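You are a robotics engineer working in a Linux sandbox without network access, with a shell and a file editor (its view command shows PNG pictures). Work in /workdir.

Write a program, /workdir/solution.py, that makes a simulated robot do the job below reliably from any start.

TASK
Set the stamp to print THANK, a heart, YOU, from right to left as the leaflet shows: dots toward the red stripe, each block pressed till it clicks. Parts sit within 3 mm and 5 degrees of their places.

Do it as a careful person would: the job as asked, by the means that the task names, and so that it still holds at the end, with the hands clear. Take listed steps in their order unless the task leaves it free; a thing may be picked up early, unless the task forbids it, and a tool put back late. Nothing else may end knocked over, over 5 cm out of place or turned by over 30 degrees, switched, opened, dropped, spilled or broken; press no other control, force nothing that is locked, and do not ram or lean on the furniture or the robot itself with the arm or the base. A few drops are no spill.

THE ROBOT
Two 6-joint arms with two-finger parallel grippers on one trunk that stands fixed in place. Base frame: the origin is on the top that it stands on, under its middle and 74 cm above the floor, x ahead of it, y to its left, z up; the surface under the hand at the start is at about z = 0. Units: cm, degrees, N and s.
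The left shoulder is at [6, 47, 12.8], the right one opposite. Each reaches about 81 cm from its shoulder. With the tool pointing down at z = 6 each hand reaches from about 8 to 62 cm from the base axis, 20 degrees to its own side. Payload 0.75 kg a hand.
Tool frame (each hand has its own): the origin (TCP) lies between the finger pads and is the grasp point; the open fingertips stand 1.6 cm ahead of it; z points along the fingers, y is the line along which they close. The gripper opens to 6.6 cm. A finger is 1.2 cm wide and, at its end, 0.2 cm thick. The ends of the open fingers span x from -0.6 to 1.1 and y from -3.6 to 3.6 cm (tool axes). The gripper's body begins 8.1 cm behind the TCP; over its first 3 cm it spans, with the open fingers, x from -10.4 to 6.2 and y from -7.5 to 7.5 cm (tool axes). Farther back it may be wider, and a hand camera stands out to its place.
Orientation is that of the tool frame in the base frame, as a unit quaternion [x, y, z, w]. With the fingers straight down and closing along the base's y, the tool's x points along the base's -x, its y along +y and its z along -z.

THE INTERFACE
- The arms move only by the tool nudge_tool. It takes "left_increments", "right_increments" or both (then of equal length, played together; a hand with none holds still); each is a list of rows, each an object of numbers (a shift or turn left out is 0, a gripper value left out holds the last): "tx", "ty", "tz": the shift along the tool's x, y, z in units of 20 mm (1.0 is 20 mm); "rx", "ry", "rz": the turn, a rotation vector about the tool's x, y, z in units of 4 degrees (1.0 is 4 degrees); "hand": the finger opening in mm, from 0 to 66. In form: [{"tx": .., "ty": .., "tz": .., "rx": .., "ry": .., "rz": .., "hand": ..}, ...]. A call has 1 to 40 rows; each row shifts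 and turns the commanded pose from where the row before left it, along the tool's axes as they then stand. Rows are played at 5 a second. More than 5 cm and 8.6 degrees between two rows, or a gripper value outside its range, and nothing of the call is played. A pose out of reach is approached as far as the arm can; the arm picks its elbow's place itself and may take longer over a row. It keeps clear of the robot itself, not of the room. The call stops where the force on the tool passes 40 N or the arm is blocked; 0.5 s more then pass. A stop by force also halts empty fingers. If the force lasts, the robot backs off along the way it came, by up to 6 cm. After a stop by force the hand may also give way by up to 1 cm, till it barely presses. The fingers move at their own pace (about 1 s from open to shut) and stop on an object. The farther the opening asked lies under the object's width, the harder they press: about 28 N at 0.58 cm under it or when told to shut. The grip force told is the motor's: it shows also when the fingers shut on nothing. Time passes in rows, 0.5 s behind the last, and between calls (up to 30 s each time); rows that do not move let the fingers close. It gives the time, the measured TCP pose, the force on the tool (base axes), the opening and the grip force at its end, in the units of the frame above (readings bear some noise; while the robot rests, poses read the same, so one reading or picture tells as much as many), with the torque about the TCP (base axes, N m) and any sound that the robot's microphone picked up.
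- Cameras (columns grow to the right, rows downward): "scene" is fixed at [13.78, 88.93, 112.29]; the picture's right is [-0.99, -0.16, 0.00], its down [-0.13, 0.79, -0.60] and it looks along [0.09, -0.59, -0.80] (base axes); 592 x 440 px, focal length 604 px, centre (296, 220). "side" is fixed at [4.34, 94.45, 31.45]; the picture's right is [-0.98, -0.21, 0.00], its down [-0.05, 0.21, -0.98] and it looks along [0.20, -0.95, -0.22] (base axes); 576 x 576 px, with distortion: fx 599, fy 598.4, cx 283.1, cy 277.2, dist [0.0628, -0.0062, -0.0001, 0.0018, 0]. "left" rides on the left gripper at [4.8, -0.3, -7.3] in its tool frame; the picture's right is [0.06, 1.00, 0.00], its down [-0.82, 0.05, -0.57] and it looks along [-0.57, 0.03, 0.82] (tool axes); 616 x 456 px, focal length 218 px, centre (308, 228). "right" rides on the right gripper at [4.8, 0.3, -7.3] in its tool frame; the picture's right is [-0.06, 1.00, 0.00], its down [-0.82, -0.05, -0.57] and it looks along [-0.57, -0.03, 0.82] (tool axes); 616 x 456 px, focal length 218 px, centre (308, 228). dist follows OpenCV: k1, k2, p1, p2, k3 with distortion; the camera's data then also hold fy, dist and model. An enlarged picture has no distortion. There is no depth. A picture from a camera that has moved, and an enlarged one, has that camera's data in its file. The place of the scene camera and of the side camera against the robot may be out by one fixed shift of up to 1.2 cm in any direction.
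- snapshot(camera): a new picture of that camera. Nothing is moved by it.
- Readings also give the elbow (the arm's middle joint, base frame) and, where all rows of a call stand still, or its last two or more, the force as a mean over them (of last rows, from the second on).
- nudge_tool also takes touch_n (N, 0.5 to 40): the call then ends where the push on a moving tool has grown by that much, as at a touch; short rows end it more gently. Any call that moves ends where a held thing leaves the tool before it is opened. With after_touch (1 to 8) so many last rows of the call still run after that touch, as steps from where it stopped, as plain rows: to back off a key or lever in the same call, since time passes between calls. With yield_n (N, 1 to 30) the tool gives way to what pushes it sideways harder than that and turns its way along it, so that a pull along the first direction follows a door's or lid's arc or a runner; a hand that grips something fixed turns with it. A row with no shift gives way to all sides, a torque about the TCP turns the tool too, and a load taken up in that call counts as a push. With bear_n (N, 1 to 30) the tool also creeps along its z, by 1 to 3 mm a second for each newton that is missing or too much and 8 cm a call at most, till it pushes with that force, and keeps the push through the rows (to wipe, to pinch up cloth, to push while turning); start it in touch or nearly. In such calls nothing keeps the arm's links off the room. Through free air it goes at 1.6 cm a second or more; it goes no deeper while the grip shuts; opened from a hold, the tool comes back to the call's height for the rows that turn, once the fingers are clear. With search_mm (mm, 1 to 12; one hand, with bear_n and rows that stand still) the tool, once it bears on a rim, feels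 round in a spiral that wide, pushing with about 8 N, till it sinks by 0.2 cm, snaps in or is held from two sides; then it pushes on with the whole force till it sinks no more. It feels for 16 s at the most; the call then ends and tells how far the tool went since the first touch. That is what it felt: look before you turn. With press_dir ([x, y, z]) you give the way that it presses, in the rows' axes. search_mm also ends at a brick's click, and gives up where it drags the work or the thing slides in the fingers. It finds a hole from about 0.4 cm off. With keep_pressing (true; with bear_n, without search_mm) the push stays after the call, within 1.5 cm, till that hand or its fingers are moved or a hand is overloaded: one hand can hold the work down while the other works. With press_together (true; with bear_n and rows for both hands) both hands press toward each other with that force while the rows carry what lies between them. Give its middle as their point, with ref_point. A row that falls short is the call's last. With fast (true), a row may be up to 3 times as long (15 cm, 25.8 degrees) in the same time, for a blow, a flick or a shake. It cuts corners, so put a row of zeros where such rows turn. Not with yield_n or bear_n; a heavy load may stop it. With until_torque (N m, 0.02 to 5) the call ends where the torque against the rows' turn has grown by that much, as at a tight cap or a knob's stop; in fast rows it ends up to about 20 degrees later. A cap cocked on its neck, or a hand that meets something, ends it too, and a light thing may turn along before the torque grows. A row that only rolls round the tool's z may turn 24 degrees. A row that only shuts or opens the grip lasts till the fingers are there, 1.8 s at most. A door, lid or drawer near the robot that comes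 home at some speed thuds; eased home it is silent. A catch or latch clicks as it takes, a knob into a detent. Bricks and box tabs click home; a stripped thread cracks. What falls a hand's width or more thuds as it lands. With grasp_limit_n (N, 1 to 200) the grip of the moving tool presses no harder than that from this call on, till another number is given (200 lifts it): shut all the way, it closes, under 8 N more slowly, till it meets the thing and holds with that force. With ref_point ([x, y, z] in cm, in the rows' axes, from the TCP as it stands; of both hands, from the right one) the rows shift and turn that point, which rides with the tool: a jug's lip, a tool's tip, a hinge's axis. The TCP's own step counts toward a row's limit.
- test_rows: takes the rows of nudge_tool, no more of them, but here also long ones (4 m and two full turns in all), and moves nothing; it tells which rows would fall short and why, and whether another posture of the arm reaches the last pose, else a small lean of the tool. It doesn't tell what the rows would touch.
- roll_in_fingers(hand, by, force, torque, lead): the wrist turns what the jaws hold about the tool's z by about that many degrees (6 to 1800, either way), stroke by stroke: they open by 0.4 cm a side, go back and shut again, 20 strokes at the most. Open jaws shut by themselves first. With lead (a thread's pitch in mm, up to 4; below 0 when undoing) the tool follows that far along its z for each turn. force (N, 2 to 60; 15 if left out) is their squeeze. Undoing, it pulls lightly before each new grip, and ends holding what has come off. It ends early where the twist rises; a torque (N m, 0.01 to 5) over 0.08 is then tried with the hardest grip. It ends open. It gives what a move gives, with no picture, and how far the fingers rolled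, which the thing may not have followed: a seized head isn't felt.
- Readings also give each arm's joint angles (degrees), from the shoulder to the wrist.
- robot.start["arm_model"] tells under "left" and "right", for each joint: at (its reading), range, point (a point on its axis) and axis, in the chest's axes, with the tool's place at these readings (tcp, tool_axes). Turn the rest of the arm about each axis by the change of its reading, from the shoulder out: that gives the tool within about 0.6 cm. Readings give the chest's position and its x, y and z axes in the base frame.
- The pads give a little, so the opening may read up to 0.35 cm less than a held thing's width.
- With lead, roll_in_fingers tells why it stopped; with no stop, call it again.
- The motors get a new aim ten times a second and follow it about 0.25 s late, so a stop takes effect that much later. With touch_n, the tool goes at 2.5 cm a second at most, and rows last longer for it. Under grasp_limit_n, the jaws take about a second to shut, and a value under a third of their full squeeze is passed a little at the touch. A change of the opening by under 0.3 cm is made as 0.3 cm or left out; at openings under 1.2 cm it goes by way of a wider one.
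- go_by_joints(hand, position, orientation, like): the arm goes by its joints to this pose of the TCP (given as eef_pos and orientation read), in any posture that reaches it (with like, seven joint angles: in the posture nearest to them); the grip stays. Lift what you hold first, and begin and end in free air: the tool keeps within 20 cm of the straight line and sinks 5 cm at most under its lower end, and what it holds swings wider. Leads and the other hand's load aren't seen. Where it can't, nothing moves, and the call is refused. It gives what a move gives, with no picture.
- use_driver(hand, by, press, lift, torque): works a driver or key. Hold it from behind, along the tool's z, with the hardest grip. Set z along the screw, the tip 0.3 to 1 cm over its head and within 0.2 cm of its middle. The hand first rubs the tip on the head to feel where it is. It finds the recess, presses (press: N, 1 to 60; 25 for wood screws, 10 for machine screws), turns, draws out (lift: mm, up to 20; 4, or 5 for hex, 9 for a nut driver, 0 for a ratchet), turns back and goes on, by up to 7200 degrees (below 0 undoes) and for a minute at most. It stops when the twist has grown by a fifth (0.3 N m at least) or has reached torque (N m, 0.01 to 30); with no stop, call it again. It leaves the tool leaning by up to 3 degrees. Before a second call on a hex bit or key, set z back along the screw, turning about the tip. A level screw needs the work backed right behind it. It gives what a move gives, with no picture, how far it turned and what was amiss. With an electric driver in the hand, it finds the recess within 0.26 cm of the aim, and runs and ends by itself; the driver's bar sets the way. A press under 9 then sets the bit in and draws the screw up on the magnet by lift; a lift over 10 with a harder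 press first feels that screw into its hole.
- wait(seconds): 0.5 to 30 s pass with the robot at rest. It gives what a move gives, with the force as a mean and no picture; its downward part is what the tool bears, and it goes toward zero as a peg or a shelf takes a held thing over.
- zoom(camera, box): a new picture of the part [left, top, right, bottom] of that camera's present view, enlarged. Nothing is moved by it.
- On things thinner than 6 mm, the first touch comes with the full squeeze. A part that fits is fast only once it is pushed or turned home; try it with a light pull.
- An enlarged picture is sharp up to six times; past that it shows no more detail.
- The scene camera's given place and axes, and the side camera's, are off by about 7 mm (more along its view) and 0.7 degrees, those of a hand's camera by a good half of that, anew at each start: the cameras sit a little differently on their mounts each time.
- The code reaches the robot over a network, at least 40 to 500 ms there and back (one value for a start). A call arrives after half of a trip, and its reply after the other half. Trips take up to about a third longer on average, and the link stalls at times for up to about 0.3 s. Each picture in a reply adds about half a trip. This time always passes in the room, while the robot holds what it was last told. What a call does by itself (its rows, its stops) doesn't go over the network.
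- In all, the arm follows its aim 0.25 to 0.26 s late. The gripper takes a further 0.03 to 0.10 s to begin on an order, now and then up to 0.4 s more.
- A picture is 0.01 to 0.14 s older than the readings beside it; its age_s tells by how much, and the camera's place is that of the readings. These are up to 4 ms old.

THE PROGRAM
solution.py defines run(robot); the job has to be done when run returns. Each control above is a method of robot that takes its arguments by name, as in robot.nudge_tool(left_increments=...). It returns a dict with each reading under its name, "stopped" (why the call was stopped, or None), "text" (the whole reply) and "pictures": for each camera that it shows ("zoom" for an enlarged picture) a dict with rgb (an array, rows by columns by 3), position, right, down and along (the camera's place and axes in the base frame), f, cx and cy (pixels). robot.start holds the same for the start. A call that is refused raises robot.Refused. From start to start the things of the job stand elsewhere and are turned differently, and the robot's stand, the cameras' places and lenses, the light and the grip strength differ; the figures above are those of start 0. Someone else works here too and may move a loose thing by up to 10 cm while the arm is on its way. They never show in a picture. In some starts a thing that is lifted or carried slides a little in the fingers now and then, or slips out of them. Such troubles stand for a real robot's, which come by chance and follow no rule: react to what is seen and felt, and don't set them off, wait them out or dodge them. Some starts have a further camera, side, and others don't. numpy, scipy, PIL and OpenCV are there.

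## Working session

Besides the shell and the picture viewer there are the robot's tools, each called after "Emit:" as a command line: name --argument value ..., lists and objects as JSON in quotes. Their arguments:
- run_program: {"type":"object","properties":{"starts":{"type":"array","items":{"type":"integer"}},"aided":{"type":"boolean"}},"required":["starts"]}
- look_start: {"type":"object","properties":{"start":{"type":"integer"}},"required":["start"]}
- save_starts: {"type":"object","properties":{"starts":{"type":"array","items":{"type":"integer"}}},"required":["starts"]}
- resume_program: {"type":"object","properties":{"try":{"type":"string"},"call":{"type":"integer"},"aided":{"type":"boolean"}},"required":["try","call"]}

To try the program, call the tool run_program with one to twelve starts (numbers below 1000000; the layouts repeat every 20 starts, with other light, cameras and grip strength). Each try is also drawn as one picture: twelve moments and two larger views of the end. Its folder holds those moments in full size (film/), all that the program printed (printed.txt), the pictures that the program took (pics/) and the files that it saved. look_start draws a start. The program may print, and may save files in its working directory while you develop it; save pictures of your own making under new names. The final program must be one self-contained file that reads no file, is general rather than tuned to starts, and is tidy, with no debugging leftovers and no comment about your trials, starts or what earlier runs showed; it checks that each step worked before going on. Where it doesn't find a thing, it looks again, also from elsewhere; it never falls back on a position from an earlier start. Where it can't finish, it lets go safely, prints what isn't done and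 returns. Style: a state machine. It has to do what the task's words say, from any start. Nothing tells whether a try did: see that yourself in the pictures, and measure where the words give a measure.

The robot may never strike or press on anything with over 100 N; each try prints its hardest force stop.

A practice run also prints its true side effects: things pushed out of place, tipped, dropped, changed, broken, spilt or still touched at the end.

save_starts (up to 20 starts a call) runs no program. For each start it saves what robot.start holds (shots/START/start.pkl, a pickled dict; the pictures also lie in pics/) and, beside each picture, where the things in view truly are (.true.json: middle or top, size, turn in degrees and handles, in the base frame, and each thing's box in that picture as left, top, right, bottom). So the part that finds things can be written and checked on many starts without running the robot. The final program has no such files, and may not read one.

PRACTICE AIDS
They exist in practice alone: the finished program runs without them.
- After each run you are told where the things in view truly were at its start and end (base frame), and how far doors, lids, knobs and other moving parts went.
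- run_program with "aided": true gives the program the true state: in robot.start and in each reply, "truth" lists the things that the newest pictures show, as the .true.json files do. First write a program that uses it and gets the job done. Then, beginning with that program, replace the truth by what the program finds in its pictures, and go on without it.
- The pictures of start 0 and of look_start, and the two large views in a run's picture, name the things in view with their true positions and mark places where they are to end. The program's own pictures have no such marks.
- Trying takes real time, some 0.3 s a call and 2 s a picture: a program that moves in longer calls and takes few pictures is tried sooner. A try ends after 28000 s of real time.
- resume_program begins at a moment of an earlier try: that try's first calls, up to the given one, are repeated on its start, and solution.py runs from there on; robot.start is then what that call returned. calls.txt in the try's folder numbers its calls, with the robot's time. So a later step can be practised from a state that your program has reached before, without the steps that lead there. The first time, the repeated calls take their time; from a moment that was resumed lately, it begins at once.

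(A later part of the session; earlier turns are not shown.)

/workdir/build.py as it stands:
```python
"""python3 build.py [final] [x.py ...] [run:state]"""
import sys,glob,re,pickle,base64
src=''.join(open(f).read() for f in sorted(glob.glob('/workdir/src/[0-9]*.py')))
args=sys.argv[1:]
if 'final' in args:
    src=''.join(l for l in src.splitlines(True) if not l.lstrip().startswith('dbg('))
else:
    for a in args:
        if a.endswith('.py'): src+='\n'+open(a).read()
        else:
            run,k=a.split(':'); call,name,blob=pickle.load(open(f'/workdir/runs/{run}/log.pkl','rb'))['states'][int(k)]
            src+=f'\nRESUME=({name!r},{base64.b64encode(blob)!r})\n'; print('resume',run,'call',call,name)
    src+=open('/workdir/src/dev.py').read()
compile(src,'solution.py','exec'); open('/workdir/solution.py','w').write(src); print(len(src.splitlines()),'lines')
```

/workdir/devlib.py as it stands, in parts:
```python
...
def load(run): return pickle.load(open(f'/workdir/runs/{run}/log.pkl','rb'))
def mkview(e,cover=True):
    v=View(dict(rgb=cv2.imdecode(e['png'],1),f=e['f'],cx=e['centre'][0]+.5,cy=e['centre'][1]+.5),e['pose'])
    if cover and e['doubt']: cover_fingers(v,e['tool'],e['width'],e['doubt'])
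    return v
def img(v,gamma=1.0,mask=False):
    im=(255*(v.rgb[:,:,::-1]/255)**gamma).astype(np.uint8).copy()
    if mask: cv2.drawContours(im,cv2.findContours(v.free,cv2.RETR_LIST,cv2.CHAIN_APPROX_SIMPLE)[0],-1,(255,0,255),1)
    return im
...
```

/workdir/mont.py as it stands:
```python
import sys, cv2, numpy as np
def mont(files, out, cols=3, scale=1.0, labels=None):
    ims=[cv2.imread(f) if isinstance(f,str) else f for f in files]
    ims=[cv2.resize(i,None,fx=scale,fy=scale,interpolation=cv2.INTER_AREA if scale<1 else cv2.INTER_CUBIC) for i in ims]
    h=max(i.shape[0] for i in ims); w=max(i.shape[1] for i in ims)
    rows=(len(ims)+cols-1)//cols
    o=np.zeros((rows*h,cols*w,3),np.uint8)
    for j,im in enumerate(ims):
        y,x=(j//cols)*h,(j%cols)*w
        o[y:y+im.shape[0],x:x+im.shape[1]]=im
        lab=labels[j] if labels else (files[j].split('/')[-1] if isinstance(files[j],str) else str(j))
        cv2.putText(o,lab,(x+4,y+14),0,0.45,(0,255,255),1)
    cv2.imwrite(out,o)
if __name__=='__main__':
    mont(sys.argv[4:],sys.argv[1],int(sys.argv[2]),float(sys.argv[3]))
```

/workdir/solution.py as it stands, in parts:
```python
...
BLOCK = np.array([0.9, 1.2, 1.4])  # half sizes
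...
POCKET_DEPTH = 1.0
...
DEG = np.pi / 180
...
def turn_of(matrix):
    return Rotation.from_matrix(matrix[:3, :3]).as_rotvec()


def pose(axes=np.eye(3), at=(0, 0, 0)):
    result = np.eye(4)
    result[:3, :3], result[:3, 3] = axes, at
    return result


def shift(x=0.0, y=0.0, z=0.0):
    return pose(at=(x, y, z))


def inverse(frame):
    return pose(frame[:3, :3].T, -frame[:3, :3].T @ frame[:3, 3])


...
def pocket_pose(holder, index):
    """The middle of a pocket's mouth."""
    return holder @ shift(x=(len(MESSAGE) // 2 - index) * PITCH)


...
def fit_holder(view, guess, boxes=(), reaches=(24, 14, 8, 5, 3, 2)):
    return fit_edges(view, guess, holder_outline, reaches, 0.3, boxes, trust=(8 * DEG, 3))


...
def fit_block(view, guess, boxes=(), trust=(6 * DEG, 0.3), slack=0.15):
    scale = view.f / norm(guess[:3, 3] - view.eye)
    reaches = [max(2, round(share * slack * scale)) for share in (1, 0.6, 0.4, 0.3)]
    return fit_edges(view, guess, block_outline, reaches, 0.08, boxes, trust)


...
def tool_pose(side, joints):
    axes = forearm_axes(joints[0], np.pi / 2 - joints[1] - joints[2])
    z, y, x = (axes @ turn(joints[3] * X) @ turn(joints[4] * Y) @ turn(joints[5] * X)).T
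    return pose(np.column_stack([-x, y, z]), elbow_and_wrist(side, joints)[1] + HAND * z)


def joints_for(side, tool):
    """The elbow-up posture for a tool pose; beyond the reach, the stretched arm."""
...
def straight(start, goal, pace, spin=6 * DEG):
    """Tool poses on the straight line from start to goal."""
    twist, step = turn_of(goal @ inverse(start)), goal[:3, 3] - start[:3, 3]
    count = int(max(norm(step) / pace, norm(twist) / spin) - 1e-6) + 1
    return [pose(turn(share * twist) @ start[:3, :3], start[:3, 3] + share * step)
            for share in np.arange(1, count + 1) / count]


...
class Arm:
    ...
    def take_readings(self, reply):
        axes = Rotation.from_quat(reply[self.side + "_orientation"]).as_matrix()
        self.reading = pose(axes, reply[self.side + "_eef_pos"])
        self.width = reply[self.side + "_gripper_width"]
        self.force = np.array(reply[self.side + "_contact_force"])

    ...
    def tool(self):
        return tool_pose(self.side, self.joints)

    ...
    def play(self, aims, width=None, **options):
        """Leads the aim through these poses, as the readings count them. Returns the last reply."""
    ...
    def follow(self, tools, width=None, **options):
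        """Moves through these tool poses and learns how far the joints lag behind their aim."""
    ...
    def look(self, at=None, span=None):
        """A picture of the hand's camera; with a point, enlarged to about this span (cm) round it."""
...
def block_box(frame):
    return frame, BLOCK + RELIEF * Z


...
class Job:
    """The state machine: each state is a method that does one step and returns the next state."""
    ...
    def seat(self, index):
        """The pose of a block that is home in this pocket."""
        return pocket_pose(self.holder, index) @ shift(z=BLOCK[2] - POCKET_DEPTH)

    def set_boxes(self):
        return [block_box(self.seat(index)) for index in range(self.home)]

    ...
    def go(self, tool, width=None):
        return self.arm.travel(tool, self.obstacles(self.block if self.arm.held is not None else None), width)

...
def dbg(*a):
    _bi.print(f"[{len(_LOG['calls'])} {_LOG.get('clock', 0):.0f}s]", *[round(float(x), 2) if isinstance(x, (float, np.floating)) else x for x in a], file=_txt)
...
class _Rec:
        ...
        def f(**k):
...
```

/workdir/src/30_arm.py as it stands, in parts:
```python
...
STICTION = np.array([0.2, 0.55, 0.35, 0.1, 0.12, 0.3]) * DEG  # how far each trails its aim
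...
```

```bash
cd /workdir; cut -c1-190 runs/006_start9/dev.txt; echo; grep -n -A40 '== .* plan' runs/006_start1/dev.txt | cut -c1-190 | head -40; echo; grep -A40 '== .* plan' runs/006_start0/dev.txt | cut -c1-190; echo;  grep -A40 '== .* plan' runs/006_start3/dev.txt | cut -c1-190
```

```text
[2 0s] == 0 prepare
[14 9s] == 1 seek_holder
[15 9s] == 2 calibrate
[62 83s] calibrated [array([ 1.03, -0.24,  0.69, -2.55, -0.62, -1.59]), array([-1.15, -0.21,  0.52,  1.56,  0.34,  1.15])] [23.13 -7.04  3.  ] [  0.     0.   -89.73]
[62 83s] == 3 survey
[100 147s] new block 0.81 [20.   15.52  2.09]
[100 147s] new block 0.79 [ 17.12 -25.42   1.71]
[100 147s] new block 0.78 [ 20.24 -29.63   2.26]
[100 147s] new block 0.83 [ 28.8  -39.53   1.53]
[100 147s] new block 0.78 [ 31.1  -26.35   1.78]
[100 147s] new block 0.74 [31.9   8.04  1.61]
[100 147s] new block 0.83 [ 31.68 -31.8    1.68]
[100 147s] new block 0.76 [27.56 15.59  2.22]
[100 147s] new block 0.72 [10.25 17.29  0.87]
[100 147s] new block 0.72 [27.57 20.82  2.18]
[100 147s] new block 0.62 [13.22  1.59  1.16]
[100 147s] new block 0.61 [ 22.69 -15.79   4.19]
[100 147s] new block 0.59 [22.87 -7.71  4.48]
[100 147s] new block 0.57 [23.17  1.69  3.81]
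[100 147s] new block 0.57 [ 23.12 -41.24   1.76]
[100 147s] new block 0.55 [ 23.   -13.59   3.94]
[100 147s] new block 0.43 [23.34 -4.98  4.04]
[100 147s] new block 0.5 [22.54  3.99  1.55]
[100 147s] new block 0.49 [22.67 -3.01  4.2 ]
[100 147s] new block 0.45 [23.34 -9.65  4.15]
[100 147s] new block 0.44 [24.53  3.61  1.37]
[100 147s] new block 0.53 [ 20.93 -13.64   4.38]
[100 147s] new block 0.42 [45.72 29.79  1.27]
[100 147s] new block 0.43 [ 24.97 -12.41   4.6 ]
[100 147s] == 5 examine
[103 182s]    view 31 L [20.03 15.47  2.19] [0.   0.02 1.  ] tilt 1 L
[103 182s] == 7 examine
[106 185s]    view 32 A [27.53 20.69  2.08] [-0.01  0.01  1.  ] tilt 1 A
[106 185s] == 9 examine
[109 188s]    view 33 E [27.54 15.49  2.12] [-0.01  0.02  1.  ] tilt 1 E
[109 188s] == 11 examine
[112 191s]    view 34 heart [32.05  8.28  1.68] [ 0.08  1.   -0.02] tilt 1 heart
[112 191s] == 13 examine
[112 191s] == 15 examine
[112 191s] == 17 examine
[115 196s]    view 35 None [24.72  2.7   3.79] [ 0.02 -1.    0.01] tilt 2 None
[118 201s]    view 36 nothing at [24.72  2.7   3.79]
[121 205s]    view 37 None [25.58  3.77  3.35] [ 0.04 -0.99  0.14] tilt 12 None
[124 212s]    view 38 nothing at [25.58  3.77  3.35]
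[127 215s]    view 39 nothing at [25.58  3.77  3.35]
[131 228s]    view 40 nothing at [25.58  3.77  3.35]
[131 228s] == 19 examine
[134 232s]    view 41 None [13.14  1.41  1.15] [-0.96  0.27  0.05] tilt 18 None
[137 238s]    view 42 N [13.76  1.4   1.2 ] [-0.97  0.24 -0.03] tilt 18 N
[137 238s] == 21 examine
[140 243s]    view 43 None [10.22 17.13  0.91] [-0.15 -0.99  0.02] tilt 2 None
[143 251s]    view 44 K [10.2  17.25  1.01] [-0.16 -0.99 -0.  ] tilt 1 K
[143 251s] == 23 examine
[146 257s]    view 45 nothing at [45.72 29.79  1.27]
[149 260s]    view 46 nothing at [45.72 29.79  1.27]
[149 260s] == 25 examine
[154 271s]    view 47 nothing at [22.67 -3.01  4.2 ]
[157 280s]    view 48 nothing at [22.67 -3.01  4.2 ]
[157 280s] == 27 examine
[160 284s]    view 49 nothing at [23.34 -4.98  4.04]
[163 292s]    view 50 None [23.23 -4.73  3.88] [ 0.13 -0.96  0.24] tilt 15 None
[166 295s]    view 51 nothing at [23.23 -4.73  3.88]
[169 300s]    view 52 nothing at [23.23 -4.73  3.88]
[169 300s] == 29 examine
[172 303s]    view 53 nothing at [ 20.93 -13.64   4.38]
[175 307s]    view 54 nothing at [ 20.93 -13.64   4.38]
[175 307s] == 31 examine
[178 312s]    view 55 nothing at [ 22.69 -15.79   4.19]
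[181 319s]    view 56 None [ 21.46 -16.78   3.77] [-0.03  1.   -0.  ] tilt 3 None
[184 324s]    view 57 nothing at [ 21.46 -16.78   3.77]
[187 332s]    view 58 nothing at [ 21.46 -16.78   3.77]
[187 332s] == 33 examine
[190 336s]    view 59 V [ 19.87 -29.5    2.24] [-0.02 -0.01  1.  ] tilt 1 V
[190 336s] == 35 examine
[193 340s]    view 60 None [ 16.84 -25.13   1.72] [ 0.95 -0.3   0.02] tilt 1 None
[196 348s]    view 61 U [ 16.82 -25.39   1.78] [ 0.96 -0.29 -0.01] tilt 1 U
[196 348s] == 37 examine
[199 355s]    view 62 H [ 30.86 -26.     1.69] [-0.95 -0.3  -0.02] tilt 1 H
[199 355s] == 39 examine
[202 360s]    view 63 O [ 31.87 -31.84   1.63] [-0.59  0.81 -0.03] tilt 2 O
[202 360s] == 41 examine
[205 365s]    view 64 nothing at [ 23.   -13.59   3.94]
[208 373s]    view 65 None [ 23.06 -13.74   3.98] [ 0.12 -0.96  0.24] tilt 15 None
[211 376s]    view 66 None [ 22.44 -13.31   3.63] [1. 0. 0.] tilt 8 None
[214 380s]    view 67 nothing at [ 22.44 -13.31   3.63]
[217 387s]    view 68 nothing at [ 22.44 -13.31   3.63]
[220 395s]    view 69 None [ 22.13 -11.67   4.61] [ 0.05  1.   -0.06] tilt 40 None
[220 395s] == 43 examine
[223 400s]    view 70 nothing at [22.87 -7.71  4.48]
[226 404s]    view 71 None [23.75 -7.2   4.55] [ 0.2  -0.07  0.98] tilt 12 None
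[229 410s]    view 72 None [22.19 -7.32  4.35] [-0.24  0.03  0.97] tilt 14 None
[232 418s]    view 73 None [23.65 -6.87  4.77] [0.31 0.12 0.94] tilt 19 None
[235 427s]    view 74 nothing at [23.65 -6.87  4.77]
[240 439s]    view 75 nothing at [23.65 -6.87  4.77]
[240 439s] == 45 examine
[245 454s]    view 76 nothing at [23.34 -9.65  4.15]
[248 457s]    view 77 None [24.95 -9.05  4.11] [0.03 1.   0.04] tilt 4 None
[251 461s]    view 78 nothing at [24.95 -9.05  4.11]
[254 464s]    view 79 nothing at [24.95 -9.05  4.11]
[254 464s] == 47 examine
[257 467s]    view 80 nothing at [ 24.97 -12.41   4.6 ]
[260 471s]    view 81 None [ 23.76 -11.65   4.43] [0.07 0.96 0.26] tilt 22 None
[263 474s]    view 82 nothing at [ 23.76 -11.65   4.43]
[266 480s]    view 83 None [ 23.46 -10.99   4.56] [0.23 0.36 0.9 ] tilt 26 None
[269 483s]    view 84 None [ 23.61 -11.44   4.56] [ 0.4  -0.02  0.92] tilt 23 None
[269 483s] == 49 examine
[273 494s]    view 85 None [ 28.47 -39.34   1.62] [-0.18 -0.98  0.04] tilt 3 None
[276 501s]    view 86 T [ 28.22 -39.11   1.68] [-0.17 -0.99 -0.01] tilt 1 T
[276 501s] == 51 examine
[279 510s]    view 87 Y [ 22.66 -41.22   1.53] [ 0.19  0.98 -0.04] tilt 3 Y
[279 510s] == 53 plan
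[279 510s] == 54 pick
[279 510s] pick T right lean 38 2.4 3.6 2.33 goal [ 37.74 -39.56   2.2 ]
[283 522s]    view 88 T [ 28.43 -39.04   1.59] [-0.17 -0.98 -0.03] tilt 2 T
[286 524s]    near [-0.01 -0.07  0.03] 1.13 0.89
[287 526s]    at [-0.04 -0.08 -0.04]
[288 527s]    gripped 2.3
[290 529s]    held 91 [ 0.36 -0.    1.45] moved [ 0.11 -0.06  0.07] [-0.27  1.02  0.55] 0.88 99
[290 529s] == 55 put_down
[293 537s]    held 92 [ 0.17 -0.    1.57] moved [-0.19 -0.    0.11] [ 0.54 -0.97  0.32] 0.91 105
[295 540s]    down [ 0.03 -0.07  0.07]
[299 545s]    view 93 T [ 37.71 -39.62   2.13] [-0.01 -0.01  1.  ] tilt 1 T
[299 545s] == 57 plan
[299 545s] == 58 pick
[299 545s] pick T right lean 1 2.4 4.4 1.55 goal None
[302 551s]    view 94 T [ 37.69 -39.63   2.12] [0.01 0.01 1.  ] tilt 1 T
[305 553s]    near [ 0.04  0.02 -0.01] 0.75 0.85
[307 557s]    at [-0.03 -0.08 -0.01]
[308 558s]    gripped 2.3
[310 560s]    held 97 [ 0.14 -0.03  2.  ] moved [-0.09 -0.16  0.14] [-0.54  2.45 -0.45] 0.79 95
[310 560s] == 59 insert


[223 447s] == 49 plan
[223 447s] == 50 pick
[223 447s] pick T right lean 1 2.4 4.4 1.95 goal None
[226 454s]    view 71 T [ 33.07 -19.55   2.19] [-0.01  0.02  1.  ] tilt 1 T
[229 457s]    near [ 0.01  0.03 -0.01] 0.23 0.86
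[231 461s]    at [0.1  0.03 0.02]
[232 462s]    gripped 2.3
[234 464s]    held 74 [ 0.08 -0.07  1.8 ] moved [-0.05 -0.09 -0.05] [-3.51  2.7  -1.38] 0.86 102
[234 464s] == 51 insert

[222 385s] == 45 plan
[222 385s] == 46 pick
[222 385s] pick T right lean 45 2.4 4.4 1.84 goal [ 34.27 -34.7    2.2 ]
[225 390s]    view 70 T [ 29.22 -33.02   1.58] [-0.17 -0.99 -0.02] tilt 1 T
[228 392s]    near [ 0.01  0.   -0.02] 0.21 0.96
[229 394s]    at [ 0.01 -0.04  0.01]
[230 395s]    gripped 2.28
[232 397s]    held 73 [0.26 0.   1.39] moved [ 0.03 -0.02  0.04] [ 0.03 -0.18 -0.36] 0.85 91
[232 397s] == 47 put_down
[235 403s]    held 74 [0.28 0.01 1.35] moved [ 0.02  0.   -0.05] [0.11 0.84 0.02] 0.93 99
[238 408s]    down [ 0.07 -0.05 -0.02]
[242 413s]    view 75 T [ 34.44 -34.81   1.84] [-0.01  0.02  1.  ] tilt 1 T
[242 413s] == 49 plan
[242 413s] == 50 pick
[242 413s] pick T right lean 0 2.4 4.4 1.84 goal None
[245 421s]    view 76 T [ 34.46 -34.9    1.99] [0.02 0.01 1.  ] tilt 1 T
[248 424s]    near [ 0.02 -0.02 -0.04] 0.11 0.85
[249 426s]    at [-0.03  0.02  0.01]
[250 427s]    gripped 2.28
[252 429s]    held 79 [0.3  0.   1.71] moved [ 0.08 -0.08 -0.05] [ 0.38 -0.18  0.24] 0.81 98
[252 429s] == 51 insert
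```

```bash
cd /workdir
cat > x3.py <<'E'
def measure(self, tag=''):
    arm=self.arm; at=self.seat(self.home)[:3,3]
    v=arm.look(); f=self.note_holder_held(v)
    self.holder=f.pose
    z=arm.look(at+.6*Z,6); b=fit_block(z,arm.tool@arm.held,slack=.1); held=inverse(arm.tool)@b.pose
    h=fit_holder(z,self.holder,[block_box(b.pose)]+self.set_boxes(),(8,5,3))
    rel=inverse(pocket_pose(self.holder,self.home))@b.pose@shift(z=-BLOCK[2]); rel2=inverse(pocket_pose(h.pose,self.home))@b.pose@shift(z=-BLOCK[2])
    dbg(tag,'view',z.n,'holder',f.pose[:3,3],f.share,f.count,'held',held[:3,3],b.share,'| rel mm',10*rel[:3,3],turn_of(rel)/DEG,'| zoom',10*rel2[:3,3],turn_of(rel2)/DEG,h.share,h.count)
    arm.held=held
    return rel
def note_holder_held(self,v):
    return fit_holder(v,self.holder,[block_box(self.arm.tool@self.arm.held)]+self.set_boxes())
Job.note_holder_held=note_holder_held
def insert(self):
    arm=self.arm; self.blocks=[b for b in self.blocks if b.letter]
    goal=lambda h: shift(z=POCKET_DEPTH+h)@self.seat(self.home)@inverse(arm.held)
    assert self.go(goal(3)); measure(self,'high')
    arm.follow(straight(arm.tool,goal(.8),.5)); measure(self,'low')
    for name,d in (('x',X),('y',Y),('z',Z)):
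        for sg in (1,-1):
            out=[]
            for i in range(14):
                t=arm.tool; arm.play([shift(*(sg*.06*d))@arm.aim]); out.append((arm.tool-t)[:3,3]*10)
            out=np.array(out); dbg(name,sg,'\n',out.T)
    measure(self,'after')
    # joint-wise
    for j in range(6):
        for sg in (1,-1):
            out=[]
            for i in range(8):
                m=arm.motors; q=joints_for(arm.side,arm.aim); q[j]+=sg*(.12 if j in (0,3,4) else .2)*DEG
                arm.play([tool_pose(arm.side,q)]); out.append((arm.motors-m)/DEG)
            out=np.array(out); dbg('joint',j,sg,out[:,j],'others',np.abs(np.delete(out,j,1)).max(0),'lag',(joints_for(arm.side,arm.aim)-arm.motors)/DEG)
    measure(self,'after')
    for i in range(3):
        t=arm.tool; arm.take_readings(self.robot.wait(seconds=3)); dbg('creep',(arm.tool-t)[:3,3]*10)
Job.insert=insert
E
python3 build.py x3.py 006_start3:51
```

```text
resume 006_start3 call 252 insert
1542 lines
```

Emit:
resume_program --try "006_start3" --call 252 --aided true

```text
start 3: the program ran to its end; ended at 602 s after 194 calls; force stops 0; side effects: type t is still touched; picture: runs/007_start3/film.png
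truly, at the start (base frame, cm): letter a block middle [22.5, 25.7, 2.3], turned -90.0 degrees; heart type block middle [22.5, 15.3, 2.3], turned -90.0 degrees; letter k block middle [5.0, 24.4, 0.9], turned -180.0 degrees; letter n block middle [6.0, 8.0, 0.9], turned -158.0 degrees; letter h block middle [26.5, -14.3, 1.7], turned -10.0 degrees; letter o block middle [26.9, -26.7, 1.7], turned 12.0 degrees; letter t block middle [29.1, -32.8, 1.7], turned 91.0 degrees; letter u block middle [17.6, -20.2, 1.7], turned -58.0 degrees; letter y block middle [10.6, -29.0, 1.7], turned -176.0 degrees; blue project board middle [26.5, -2.0, 0.4], turned -90.0 degrees; stamp leaflet middle [56.7, -3.9, 13.3], turned -94.0 degrees; brown type holder middle [18.0, -2.0, 1.9], turned -90.0 degrees; letter e block middle [22.5, 20.5, 2.3], turned -90.0 degrees; letter v block middle [15.0, -24.5, 2.3], turned -90.0 degrees; letter l block middle [15.0, 20.5, 2.3], turned -90.0 degrees
truly, at the end (base frame, cm): letter a block middle [22.5, 25.7, 2.3], turned -90.0 degrees; heart type block middle [22.5, 15.3, 2.3], turned -90.0 degrees; letter k block middle [5.0, 24.4, 0.9], turned -180.0 degrees; letter n block middle [6.0, 8.0, 0.9], turned -158.0 degrees; letter h block middle [26.5, -14.3, 1.7], turned -11.0 degrees; letter o block middle [26.9, -26.7, 1.7], turned 12.0 degrees; letter t block middle [17.7, -10.7, 5.0], turned -89.0 degrees; letter u block middle [17.6, -20.2, 1.7], turned -60.0 degrees; letter y block middle [10.6, -29.0, 1.7], turned -176.0 degrees; brown type holder middle [18.0, -2.0, 1.9], turned -90.0 degrees; blue project board middle [26.5, -2.0, 0.4], turned -90.0 degrees; letter v block middle [15.0, -24.5, 2.3], turned -90.0 degrees;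 letter l block middle [15.0, 20.5, 2.3], turned -90.0 degrees; letter e block middle [22.5, 20.5, 2.3], turned -90.0 degrees; stamp leaflet middle [56.7, -3.9, 13.3], turned -94.0 degrees
real 134 cpu 1 views 8
```

```bash
cd /workdir; cut -c1-250 runs/007_start3/dev.txt; cat > show.py <<'E'
"""show.py run cols scale n n n..."""
from devlib import *
L=load(sys.argv[1]); ns=[int(a) for a in sys.argv[4:]] or range(len(L['views']))
mont([img(mkview(L['views'][n]),.8,mask=True) for n in ns],'v/a.jpg',int(sys.argv[2]),float(sys.argv[3]),[f"{L['views'][n]['n']} {L['views'][n]['by']}" for n in ns])
E
python3 show.py 007_start3 2 1.2 0 1 2 3
```

```text
[0 0s] == 0 insert
[4 436s] high view 1 holder [17.58 -2.03  3.02] 0.99 381 held [ 0.25 -0.01  1.83] 0.93 | rel mm [-0.5   4.79 28.27] [ 0.63 -1.59  0.13] | zoom [ 0.18  4.93 28.62] [ 0.4  -1.71  0.12] 0.79 52
[7 438s] low view 3 holder [17.58 -2.03  3.  ] 0.99 393 held [ 0.24 -0.01  1.8 ] 0.82 | rel mm [-1.93 -0.65  9.65] [ 0.34 -0.56  0.23] | zoom [-1.33 -0.61  9.75] [ 0.06 -0.63  0.22] 0.78 47
[21 450s] x 1 
 [[-0.45 -0.   -0.2   0.    0.    0.3   0.9   0.13  0.1   0.79  0.2   0.9   0.1   0.32]
 [ 0.02 -0.2  -0.1  -0.1  -0.13 -0.   -0.64 -0.3  -0.   -0.41 -0.1  -0.44  0.1  -0.1 ]
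 [-0.21 -0.2  -0.2  -0.1  -0.42 -0.   -0.51 -0.18 -0.   -0.5   0.1  -0.52  0.1  -0.59]]
[35 462s] x -1 
 [[ 0.5   0.1   0.07 -0.1   0.   -0.02  0.   -0.51 -0.1  -0.5  -1.43 -0.09 -0.22 -0.2 ]
 [-0.2   0.1   0.38  0.1   0.    0.22  0.    0.41 -0.    0.21  0.66 -0.12  0.23 -0.  ]
 [ 0.    0.1   0.06 -0.    0.   -0.09  0.   -0.01 -0.1   0.1   0.03 -0.11  0.01 -0.2 ]]
[49 474s] y 1 
 [[-1.39 -0.08  0.   -0.19 -0.8  -0.   -0.16 -0.04  0.31 -0.   -0.13  0.29 -0.2  -0.13]
 [ 0.08 -0.22  0.   -0.2   0.41  0.1   0.11  0.2   0.4   0.2   1.01  0.61  0.2   0.91]
 [-0.21 -0.01  0.    0.   -0.   -0.    0.21 -0.02 -0.4   0.1  -0.12  0.09  0.1  -0.22]]
[63 485s] y -1 
 [[-0.2   0.06  0.   -0.1   0.   -0.1  -0.   -0.01 -0.06 -0.59  0.   -0.06 -0.03 -0.16]
 [ 0.3   0.1   0.1   0.    0.    0.   -0.   -0.21 -0.4  -0.94 -0.1  -0.94 -0.21 -0.8 ]
 [ 0.09 -0.01  0.1   0.    0.    0.   -0.1  -0.3  -0.08 -1.1   0.   -1.09 -0.11 -0.37]]
[77 497s] z 1 
 [[ 0.02  0.    0.01 -0.1  -0.44  0.1  -0.05  0.   -0.22  0.11  0.06  0.01 -0.26  0.01]
 [-0.3  -0.1  -0.1  -0.1  -1.05 -0.   -0.39  0.   -0.87  0.   -0.72  0.   -0.52  0.  ]
 [ 0.51  0.    0.3   0.    0.19 -0.    1.11  0.1   0.16  0.2   1.    0.2   0.5   0.2 ]]
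[91 509s] z -1 
 [[ 0.1   0.   -0.02  0.14  0.1   0.07  0.16  0.    0.16  0.24  0.    0.15 -0.    0.38]
 [ 0.1   0.1   0.43  0.42  0.1   0.38  0.75 -0.1   0.55  0.49  0.    0.5  -0.    0.22]
 [ 0.2   0.1   0.01 -0.    0.1   0.06  0.22  0.    0.02 -0.33  0.   -0.12 -0.1   0.01]]
[93 509s] after view 5 holder [17.55 -2.01  2.98] 0.99 398 held [ 0.24 -0.01  1.8 ] 0.85 | rel mm [-1.6  -3.14  7.12] [-0.06 -0.76  0.54] | zoom [-1.06 -3.05  7.38] [-0.49 -0.87  0.5 ] 0.74 45
[101 516s] joint 0 1 [ 0.05 -0.01  0.01  0.08 -0.03  0.04  0.25  0.2 ] others [0.08 0.14 0.11 0.15 0.14] lag [ 0.25 -0.25  0.45  0.62 -0.28 -0.48]
[109 523s] joint 0 -1 [ 0.    0.   -0.    0.   -0.01 -0.11 -0.16 -0.09] others [0.07 0.11 0.   0.06 0.08] lag [-0.33 -0.31  0.5   0.63 -0.29 -0.42]
[117 530s] joint 1 1 [ 0.01 -0.   -0.01  0.36  0.07  0.26  0.1   0.03] others [0.08 0.09 0.18 0.27 0.18] lag [-0.26  0.46  0.39  0.66 -0.27 -0.64]
[125 536s] joint 1 -1 [-0.09  0.08  0.02  0.    0.    0.   -0.11 -0.04] others [0.03 0.14 0.07 0.26 0.21] lag [-0.19 -1.    0.32  0.6  -0.2  -0.38]
[133 543s] joint 2 1 [-0.01  0.1   0.32  0.05  0.3   0.08  0.01  0.22] others [0.09 0.21 0.18 0.32 0.19] lag [-0.13 -0.35  0.85  0.41  0.15 -0.19]
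[141 550s] joint 2 -1 [ 0.08 -0.08  0.08  0.01 -0.09 -0.2  -0.19 -0.08] others [0.06 0.1  0.12 0.35 0.21] lag [-0.1  -0.39 -0.27  0.43 -0.03 -0.21]
[149 557s] joint 3 1 [-0.01 -0.05 -0.   -0.    0.34  0.06 -0.    0.34] others [0.04 0.1  0.16 0.18 0.16] lag [-0.08 -0.33  0.01  0.71 -0.3  -0.48]
[157 563s] joint 3 -1 [ 0.12 -0.   -0.   -0.   -0.22 -0.17  0.   -0.48] others [0.07 0.08 0.08 0.47 0.15] lag [-0.07 -0.37  0.1   0.5  -0.31 -0.32]
[165 570s] joint 4 1 [-0.08 -0.11  0.24 -0.18  0.02  0.82  0.01  0.01] others [0.04 0.07 0.11 0.06 0.06] lag [-0.04 -0.33  0.11  0.59 -0.07 -0.29]
[173 577s] joint 4 -1 [ 0.02 -0.11 -0.28  0.01  0.02 -0.12 -0.51  0.25] others [0.06 0.11 0.14 0.12 0.09] lag [-0.04 -0.36  0.24  0.45 -0.32 -0.28]
[181 584s] joint 5 1 [0.01 0.28 0.01 0.15 0.15 0.24 0.32 0.08] others [0.03 0.07 0.09 0.05 0.14] lag [-0.04 -0.31  0.25  0.49 -0.2   0.08]
[189 590s] joint 5 -1 [ 0.01 -0.01  0.    0.   -0.01  0.   -1.21  0.1 ] others [0.06 0.07 0.14 0.33 0.41] lag [-0.04 -0.34  0.32  0.56  0.05 -0.39]
[191 590s] after view 7 holder [17.58 -1.97  2.99] 0.97 390 held [ 0.25 -0.    1.79] 0.86 | rel mm [-0.   -3.57  5.53] [-0.49 -0.76  0.58] | zoom [ 0.21 -3.52  5.58] [-0.84 -0.77  0.56] 0.73 43
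[192 594s] creep [-0.1  -0.25  0.05]
[193 598s] creep [-0.  -0.1 -0.1]
[194 602s] creep [0. 0. 0.]
```

View /workdir/v/a.jpg

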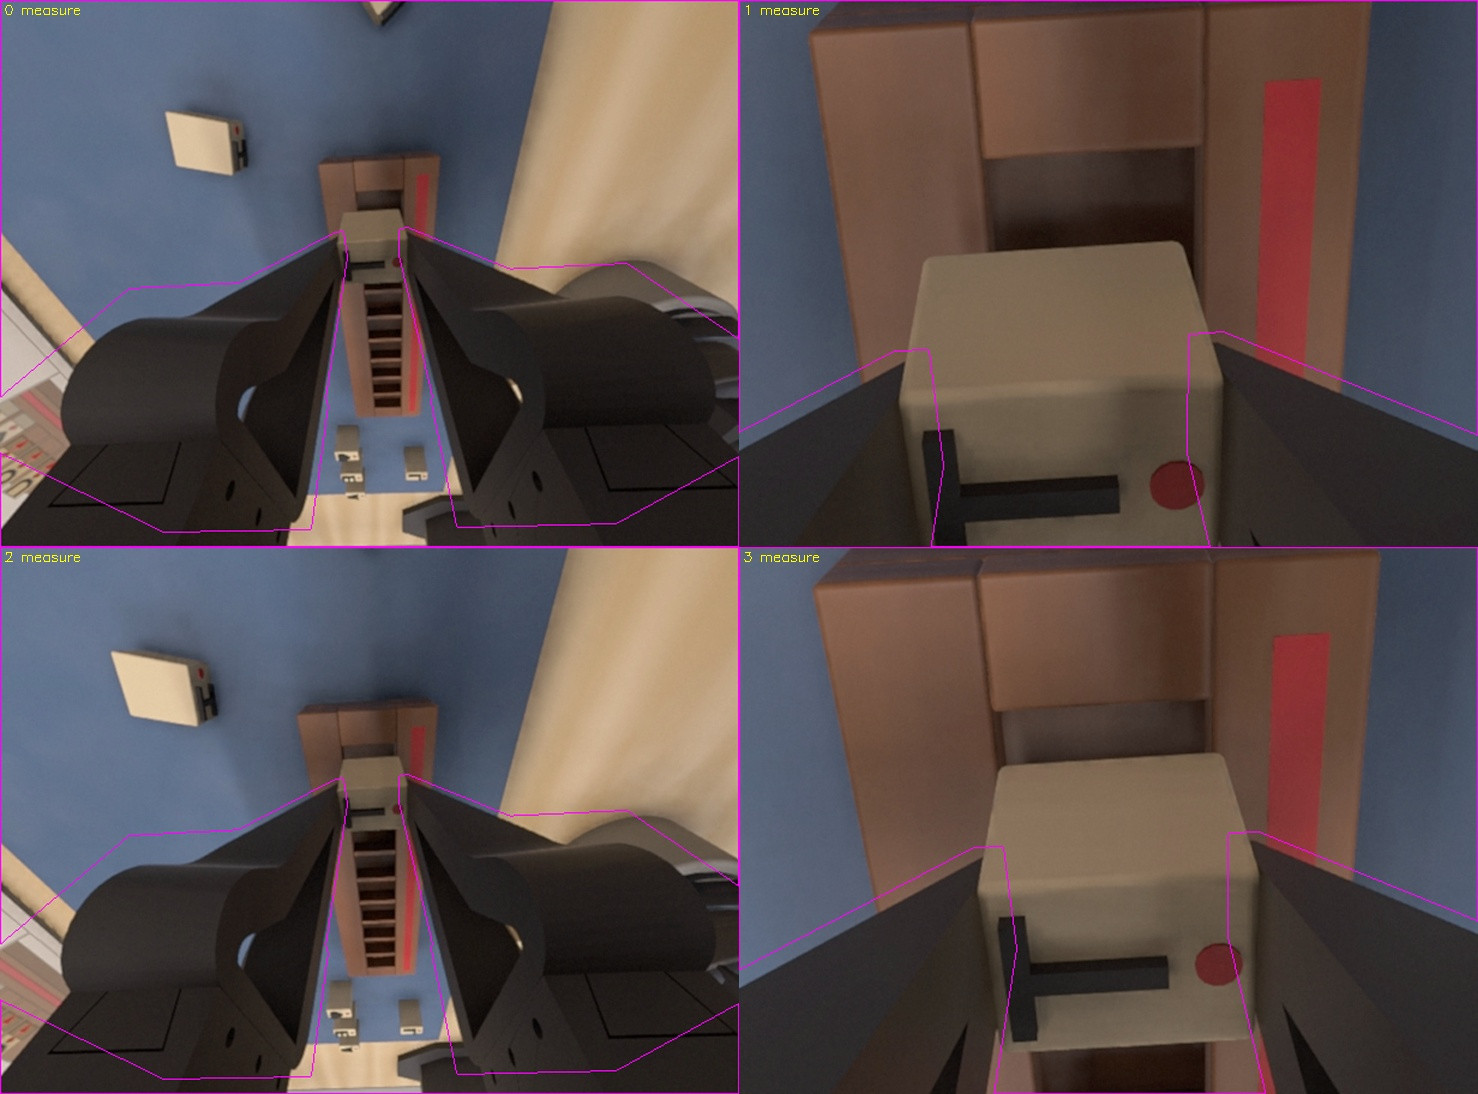

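```bash
cd /workdir; cat > x3.py <<'E'
def measure(self, tag=''):
    arm=self.arm; at=self.seat(self.home)[:3,3]
    v=arm.look(); f=self.note_holder_held(v)
    self.holder=f.pose
    z=arm.look(at+.6*Z,6); b=fit_block(z,arm.tool@arm.held,slack=.1); held=inverse(arm.tool)@b.pose
    h=fit_holder(z,self.holder,[block_box(b.pose)]+self.set_boxes(),(8,5,3))
    rel=inverse(pocket_pose(self.holder,self.home))@b.pose@shift(z=-BLOCK[2]); rel2=inverse(pocket_pose(h.pose,self.home))@b.pose@shift(z=-BLOCK[2])
    dbg(tag,'view',z.n,'holder',f.pose[:3,3],turn_of(f.pose)/DEG,'held',held[:3,3],b.share,'| rel mm',10*rel[:3,3],turn_of(rel)/DEG,'| zoom',10*rel2[:3,3])
    arm.held=held
    return rel
def note_holder_held(self,v):
    return fit_holder(v,self.holder,[block_box(self.arm.tool@self.arm.held)]+self.set_boxes())
Job.note_holder_held=note_holder_held
def relnow(self):
    rel=inverse(pocket_pose(self.holder,self.home))@self.arm.tool@self.arm.held@shift(z=-BLOCK[2]); return np.r_[10*rel[:3,3],turn_of(rel)/DEG]
def hover(self,off,bias,n,tol=0):
    arm=self.arm
    goal=pocket_pose(self.holder,self.home)@shift(off[0],off[1],BLOCK[2]+.2)@inverse(arm.held)
    q=joints_for(arm.side,goal)-arm.offsets; dq=q-(joints_for(arm.side,shift(z=1.2)@goal)-arm.offsets)
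    dq=np.where(dq<-1e-4,-1,1)*np.maximum(np.abs(dq),np.array([.7,1.6,1.1,.8,.8,1.5])*DEG); dq[[0,3,5]]=np.abs(dq[[0,3,5]])*(1,1,1)
    if bias is None: bias=arm.lag+np.sign(dq)*STICTION
    for i in range(n):
        arm.play([tool_pose(arm.side,q+bias-k*dq) for k in (1,1,.66,.33,0,0)])
        e=q-arm.motors; r=relnow(self); dbg('   hover',r,'q err',e/DEG)
        if np.abs(r[:2]-10*np.array(off)).max()<tol and abs(r[2]-2)<1: break
        bias=bias+e*(1 if i<1 else .7)
    return bias
def insert(self):
    arm=self.arm; self.blocks=[b for b in self.blocks if b.letter]
    goal=lambda h: shift(z=POCKET_DEPTH+h)@self.seat(self.home)@inverse(arm.held)
    assert self.go(goal(3)); measure(self,'high')
    arm.follow(straight(arm.tool,goal(1.2),.5)); measure(self,'low')
    bias=hover(self,(0,0),None,7); measure(self,'hover')
    for off in ((.1,0),(-.1,0),(0,.1),(0,-.1),(.05,.05),(-.05,-.05),(0,0)):
        bias=hover(self,off,bias,5,.25)
        for i in range(3):
            arm.play([shift(z=-.25)@arm.aim]); dbg(off,'down',relnow(self),arm.force)
        measure(self,'in')
        arm.play([shift(z=1.5)@arm.aim]); measure(self,'out')
    bias=hover(self,(0,0),bias,5,.25)
    for i in range(14):
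        r=arm.play([shift(z=-.25)@arm.aim]); dbg('down',relnow(self),arm.force,arm.width)
        if i in (5,9,13): measure(self,'in')
Job.insert=insert
E
python3 build.py x3.py 006_start3:51
```

```text
resume 006_start3 call 252 insert
1549 lines
```

Emit:
resume_program --try "006_start3" --call 252

```text
start 3: the program ran to its end; ended at 561 s after 128 calls; force stops 0; side effects: type holder is still touched; type t is still touched; picture: runs/008_start3/film.png
truly, at the start (base frame, cm): letter a block middle [22.5, 25.7, 2.3], turned -90.0 degrees; heart type block middle [22.5, 15.3, 2.3], turned -90.0 degrees; letter k block middle [5.0, 24.4, 0.9], turned -180.0 degrees; letter n block middle [6.0, 8.0, 0.9], turned -158.0 degrees; letter h block middle [26.5, -14.3, 1.7], turned -10.0 degrees; letter o block middle [26.9, -26.7, 1.7], turned 12.0 degrees; letter t block middle [29.1, -32.8, 1.7], turned 91.0 degrees; letter u block middle [17.6, -20.2, 1.7], turned -58.0 degrees; letter y block middle [10.6, -29.0, 1.7], turned -176.0 degrees; blue project board middle [26.5, -2.0, 0.4], turned -90.0 degrees; stamp leaflet middle [56.7, -3.9, 13.3], turned -94.0 degrees; brown type holder middle [18.0, -2.0, 1.9], turned -90.0 degrees; letter e block middle [22.5, 20.5, 2.3], turned -90.0 degrees; letter v block middle [15.0, -24.5, 2.3], turned -90.0 degrees; letter l block middle [15.0, 20.5, 2.3], turned -90.0 degrees
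truly, at the end (base frame, cm): letter a block middle [22.5, 25.7, 2.3], turned -90.0 degrees; heart type block middle [22.5, 15.3, 2.3], turned -90.0 degrees; letter k block middle [5.0, 24.4, 0.9], turned -180.0 degrees; letter n block middle [6.0, 8.0, 0.9], turned -158.0 degrees; letter h block middle [26.5, -14.3, 1.7], turned -146.0 degrees; letter o block middle [26.9, -26.7, 1.7], turned -165.0 degrees; letter t block middle [17.0, -13.4, 3.5], turned -92.0 degrees; letter u block middle [17.6, -20.2, 1.7], turned -135.0 degrees; letter y block middle [10.6, -29.0, 1.7], turned -174.0 degrees; brown type holder middle [17.3, -4.6, 1.9], turned -92.0 degrees; letter v block middle [15.0, -24.5, 2.3], turned -90.0 degrees; blue project board middle [26.5, -2.0, 0.4], turned -90.0 degrees; letter e block middle [22.5, 20.5, 2.3], turned -90.0 degrees; letter l block middle [15.0, 20.5, 2.3], turned -90.0 degrees; stamp leaflet middle [56.7, -3.9, 13.3], turned -94.0 degrees
real 130 cpu 2 views 40
```

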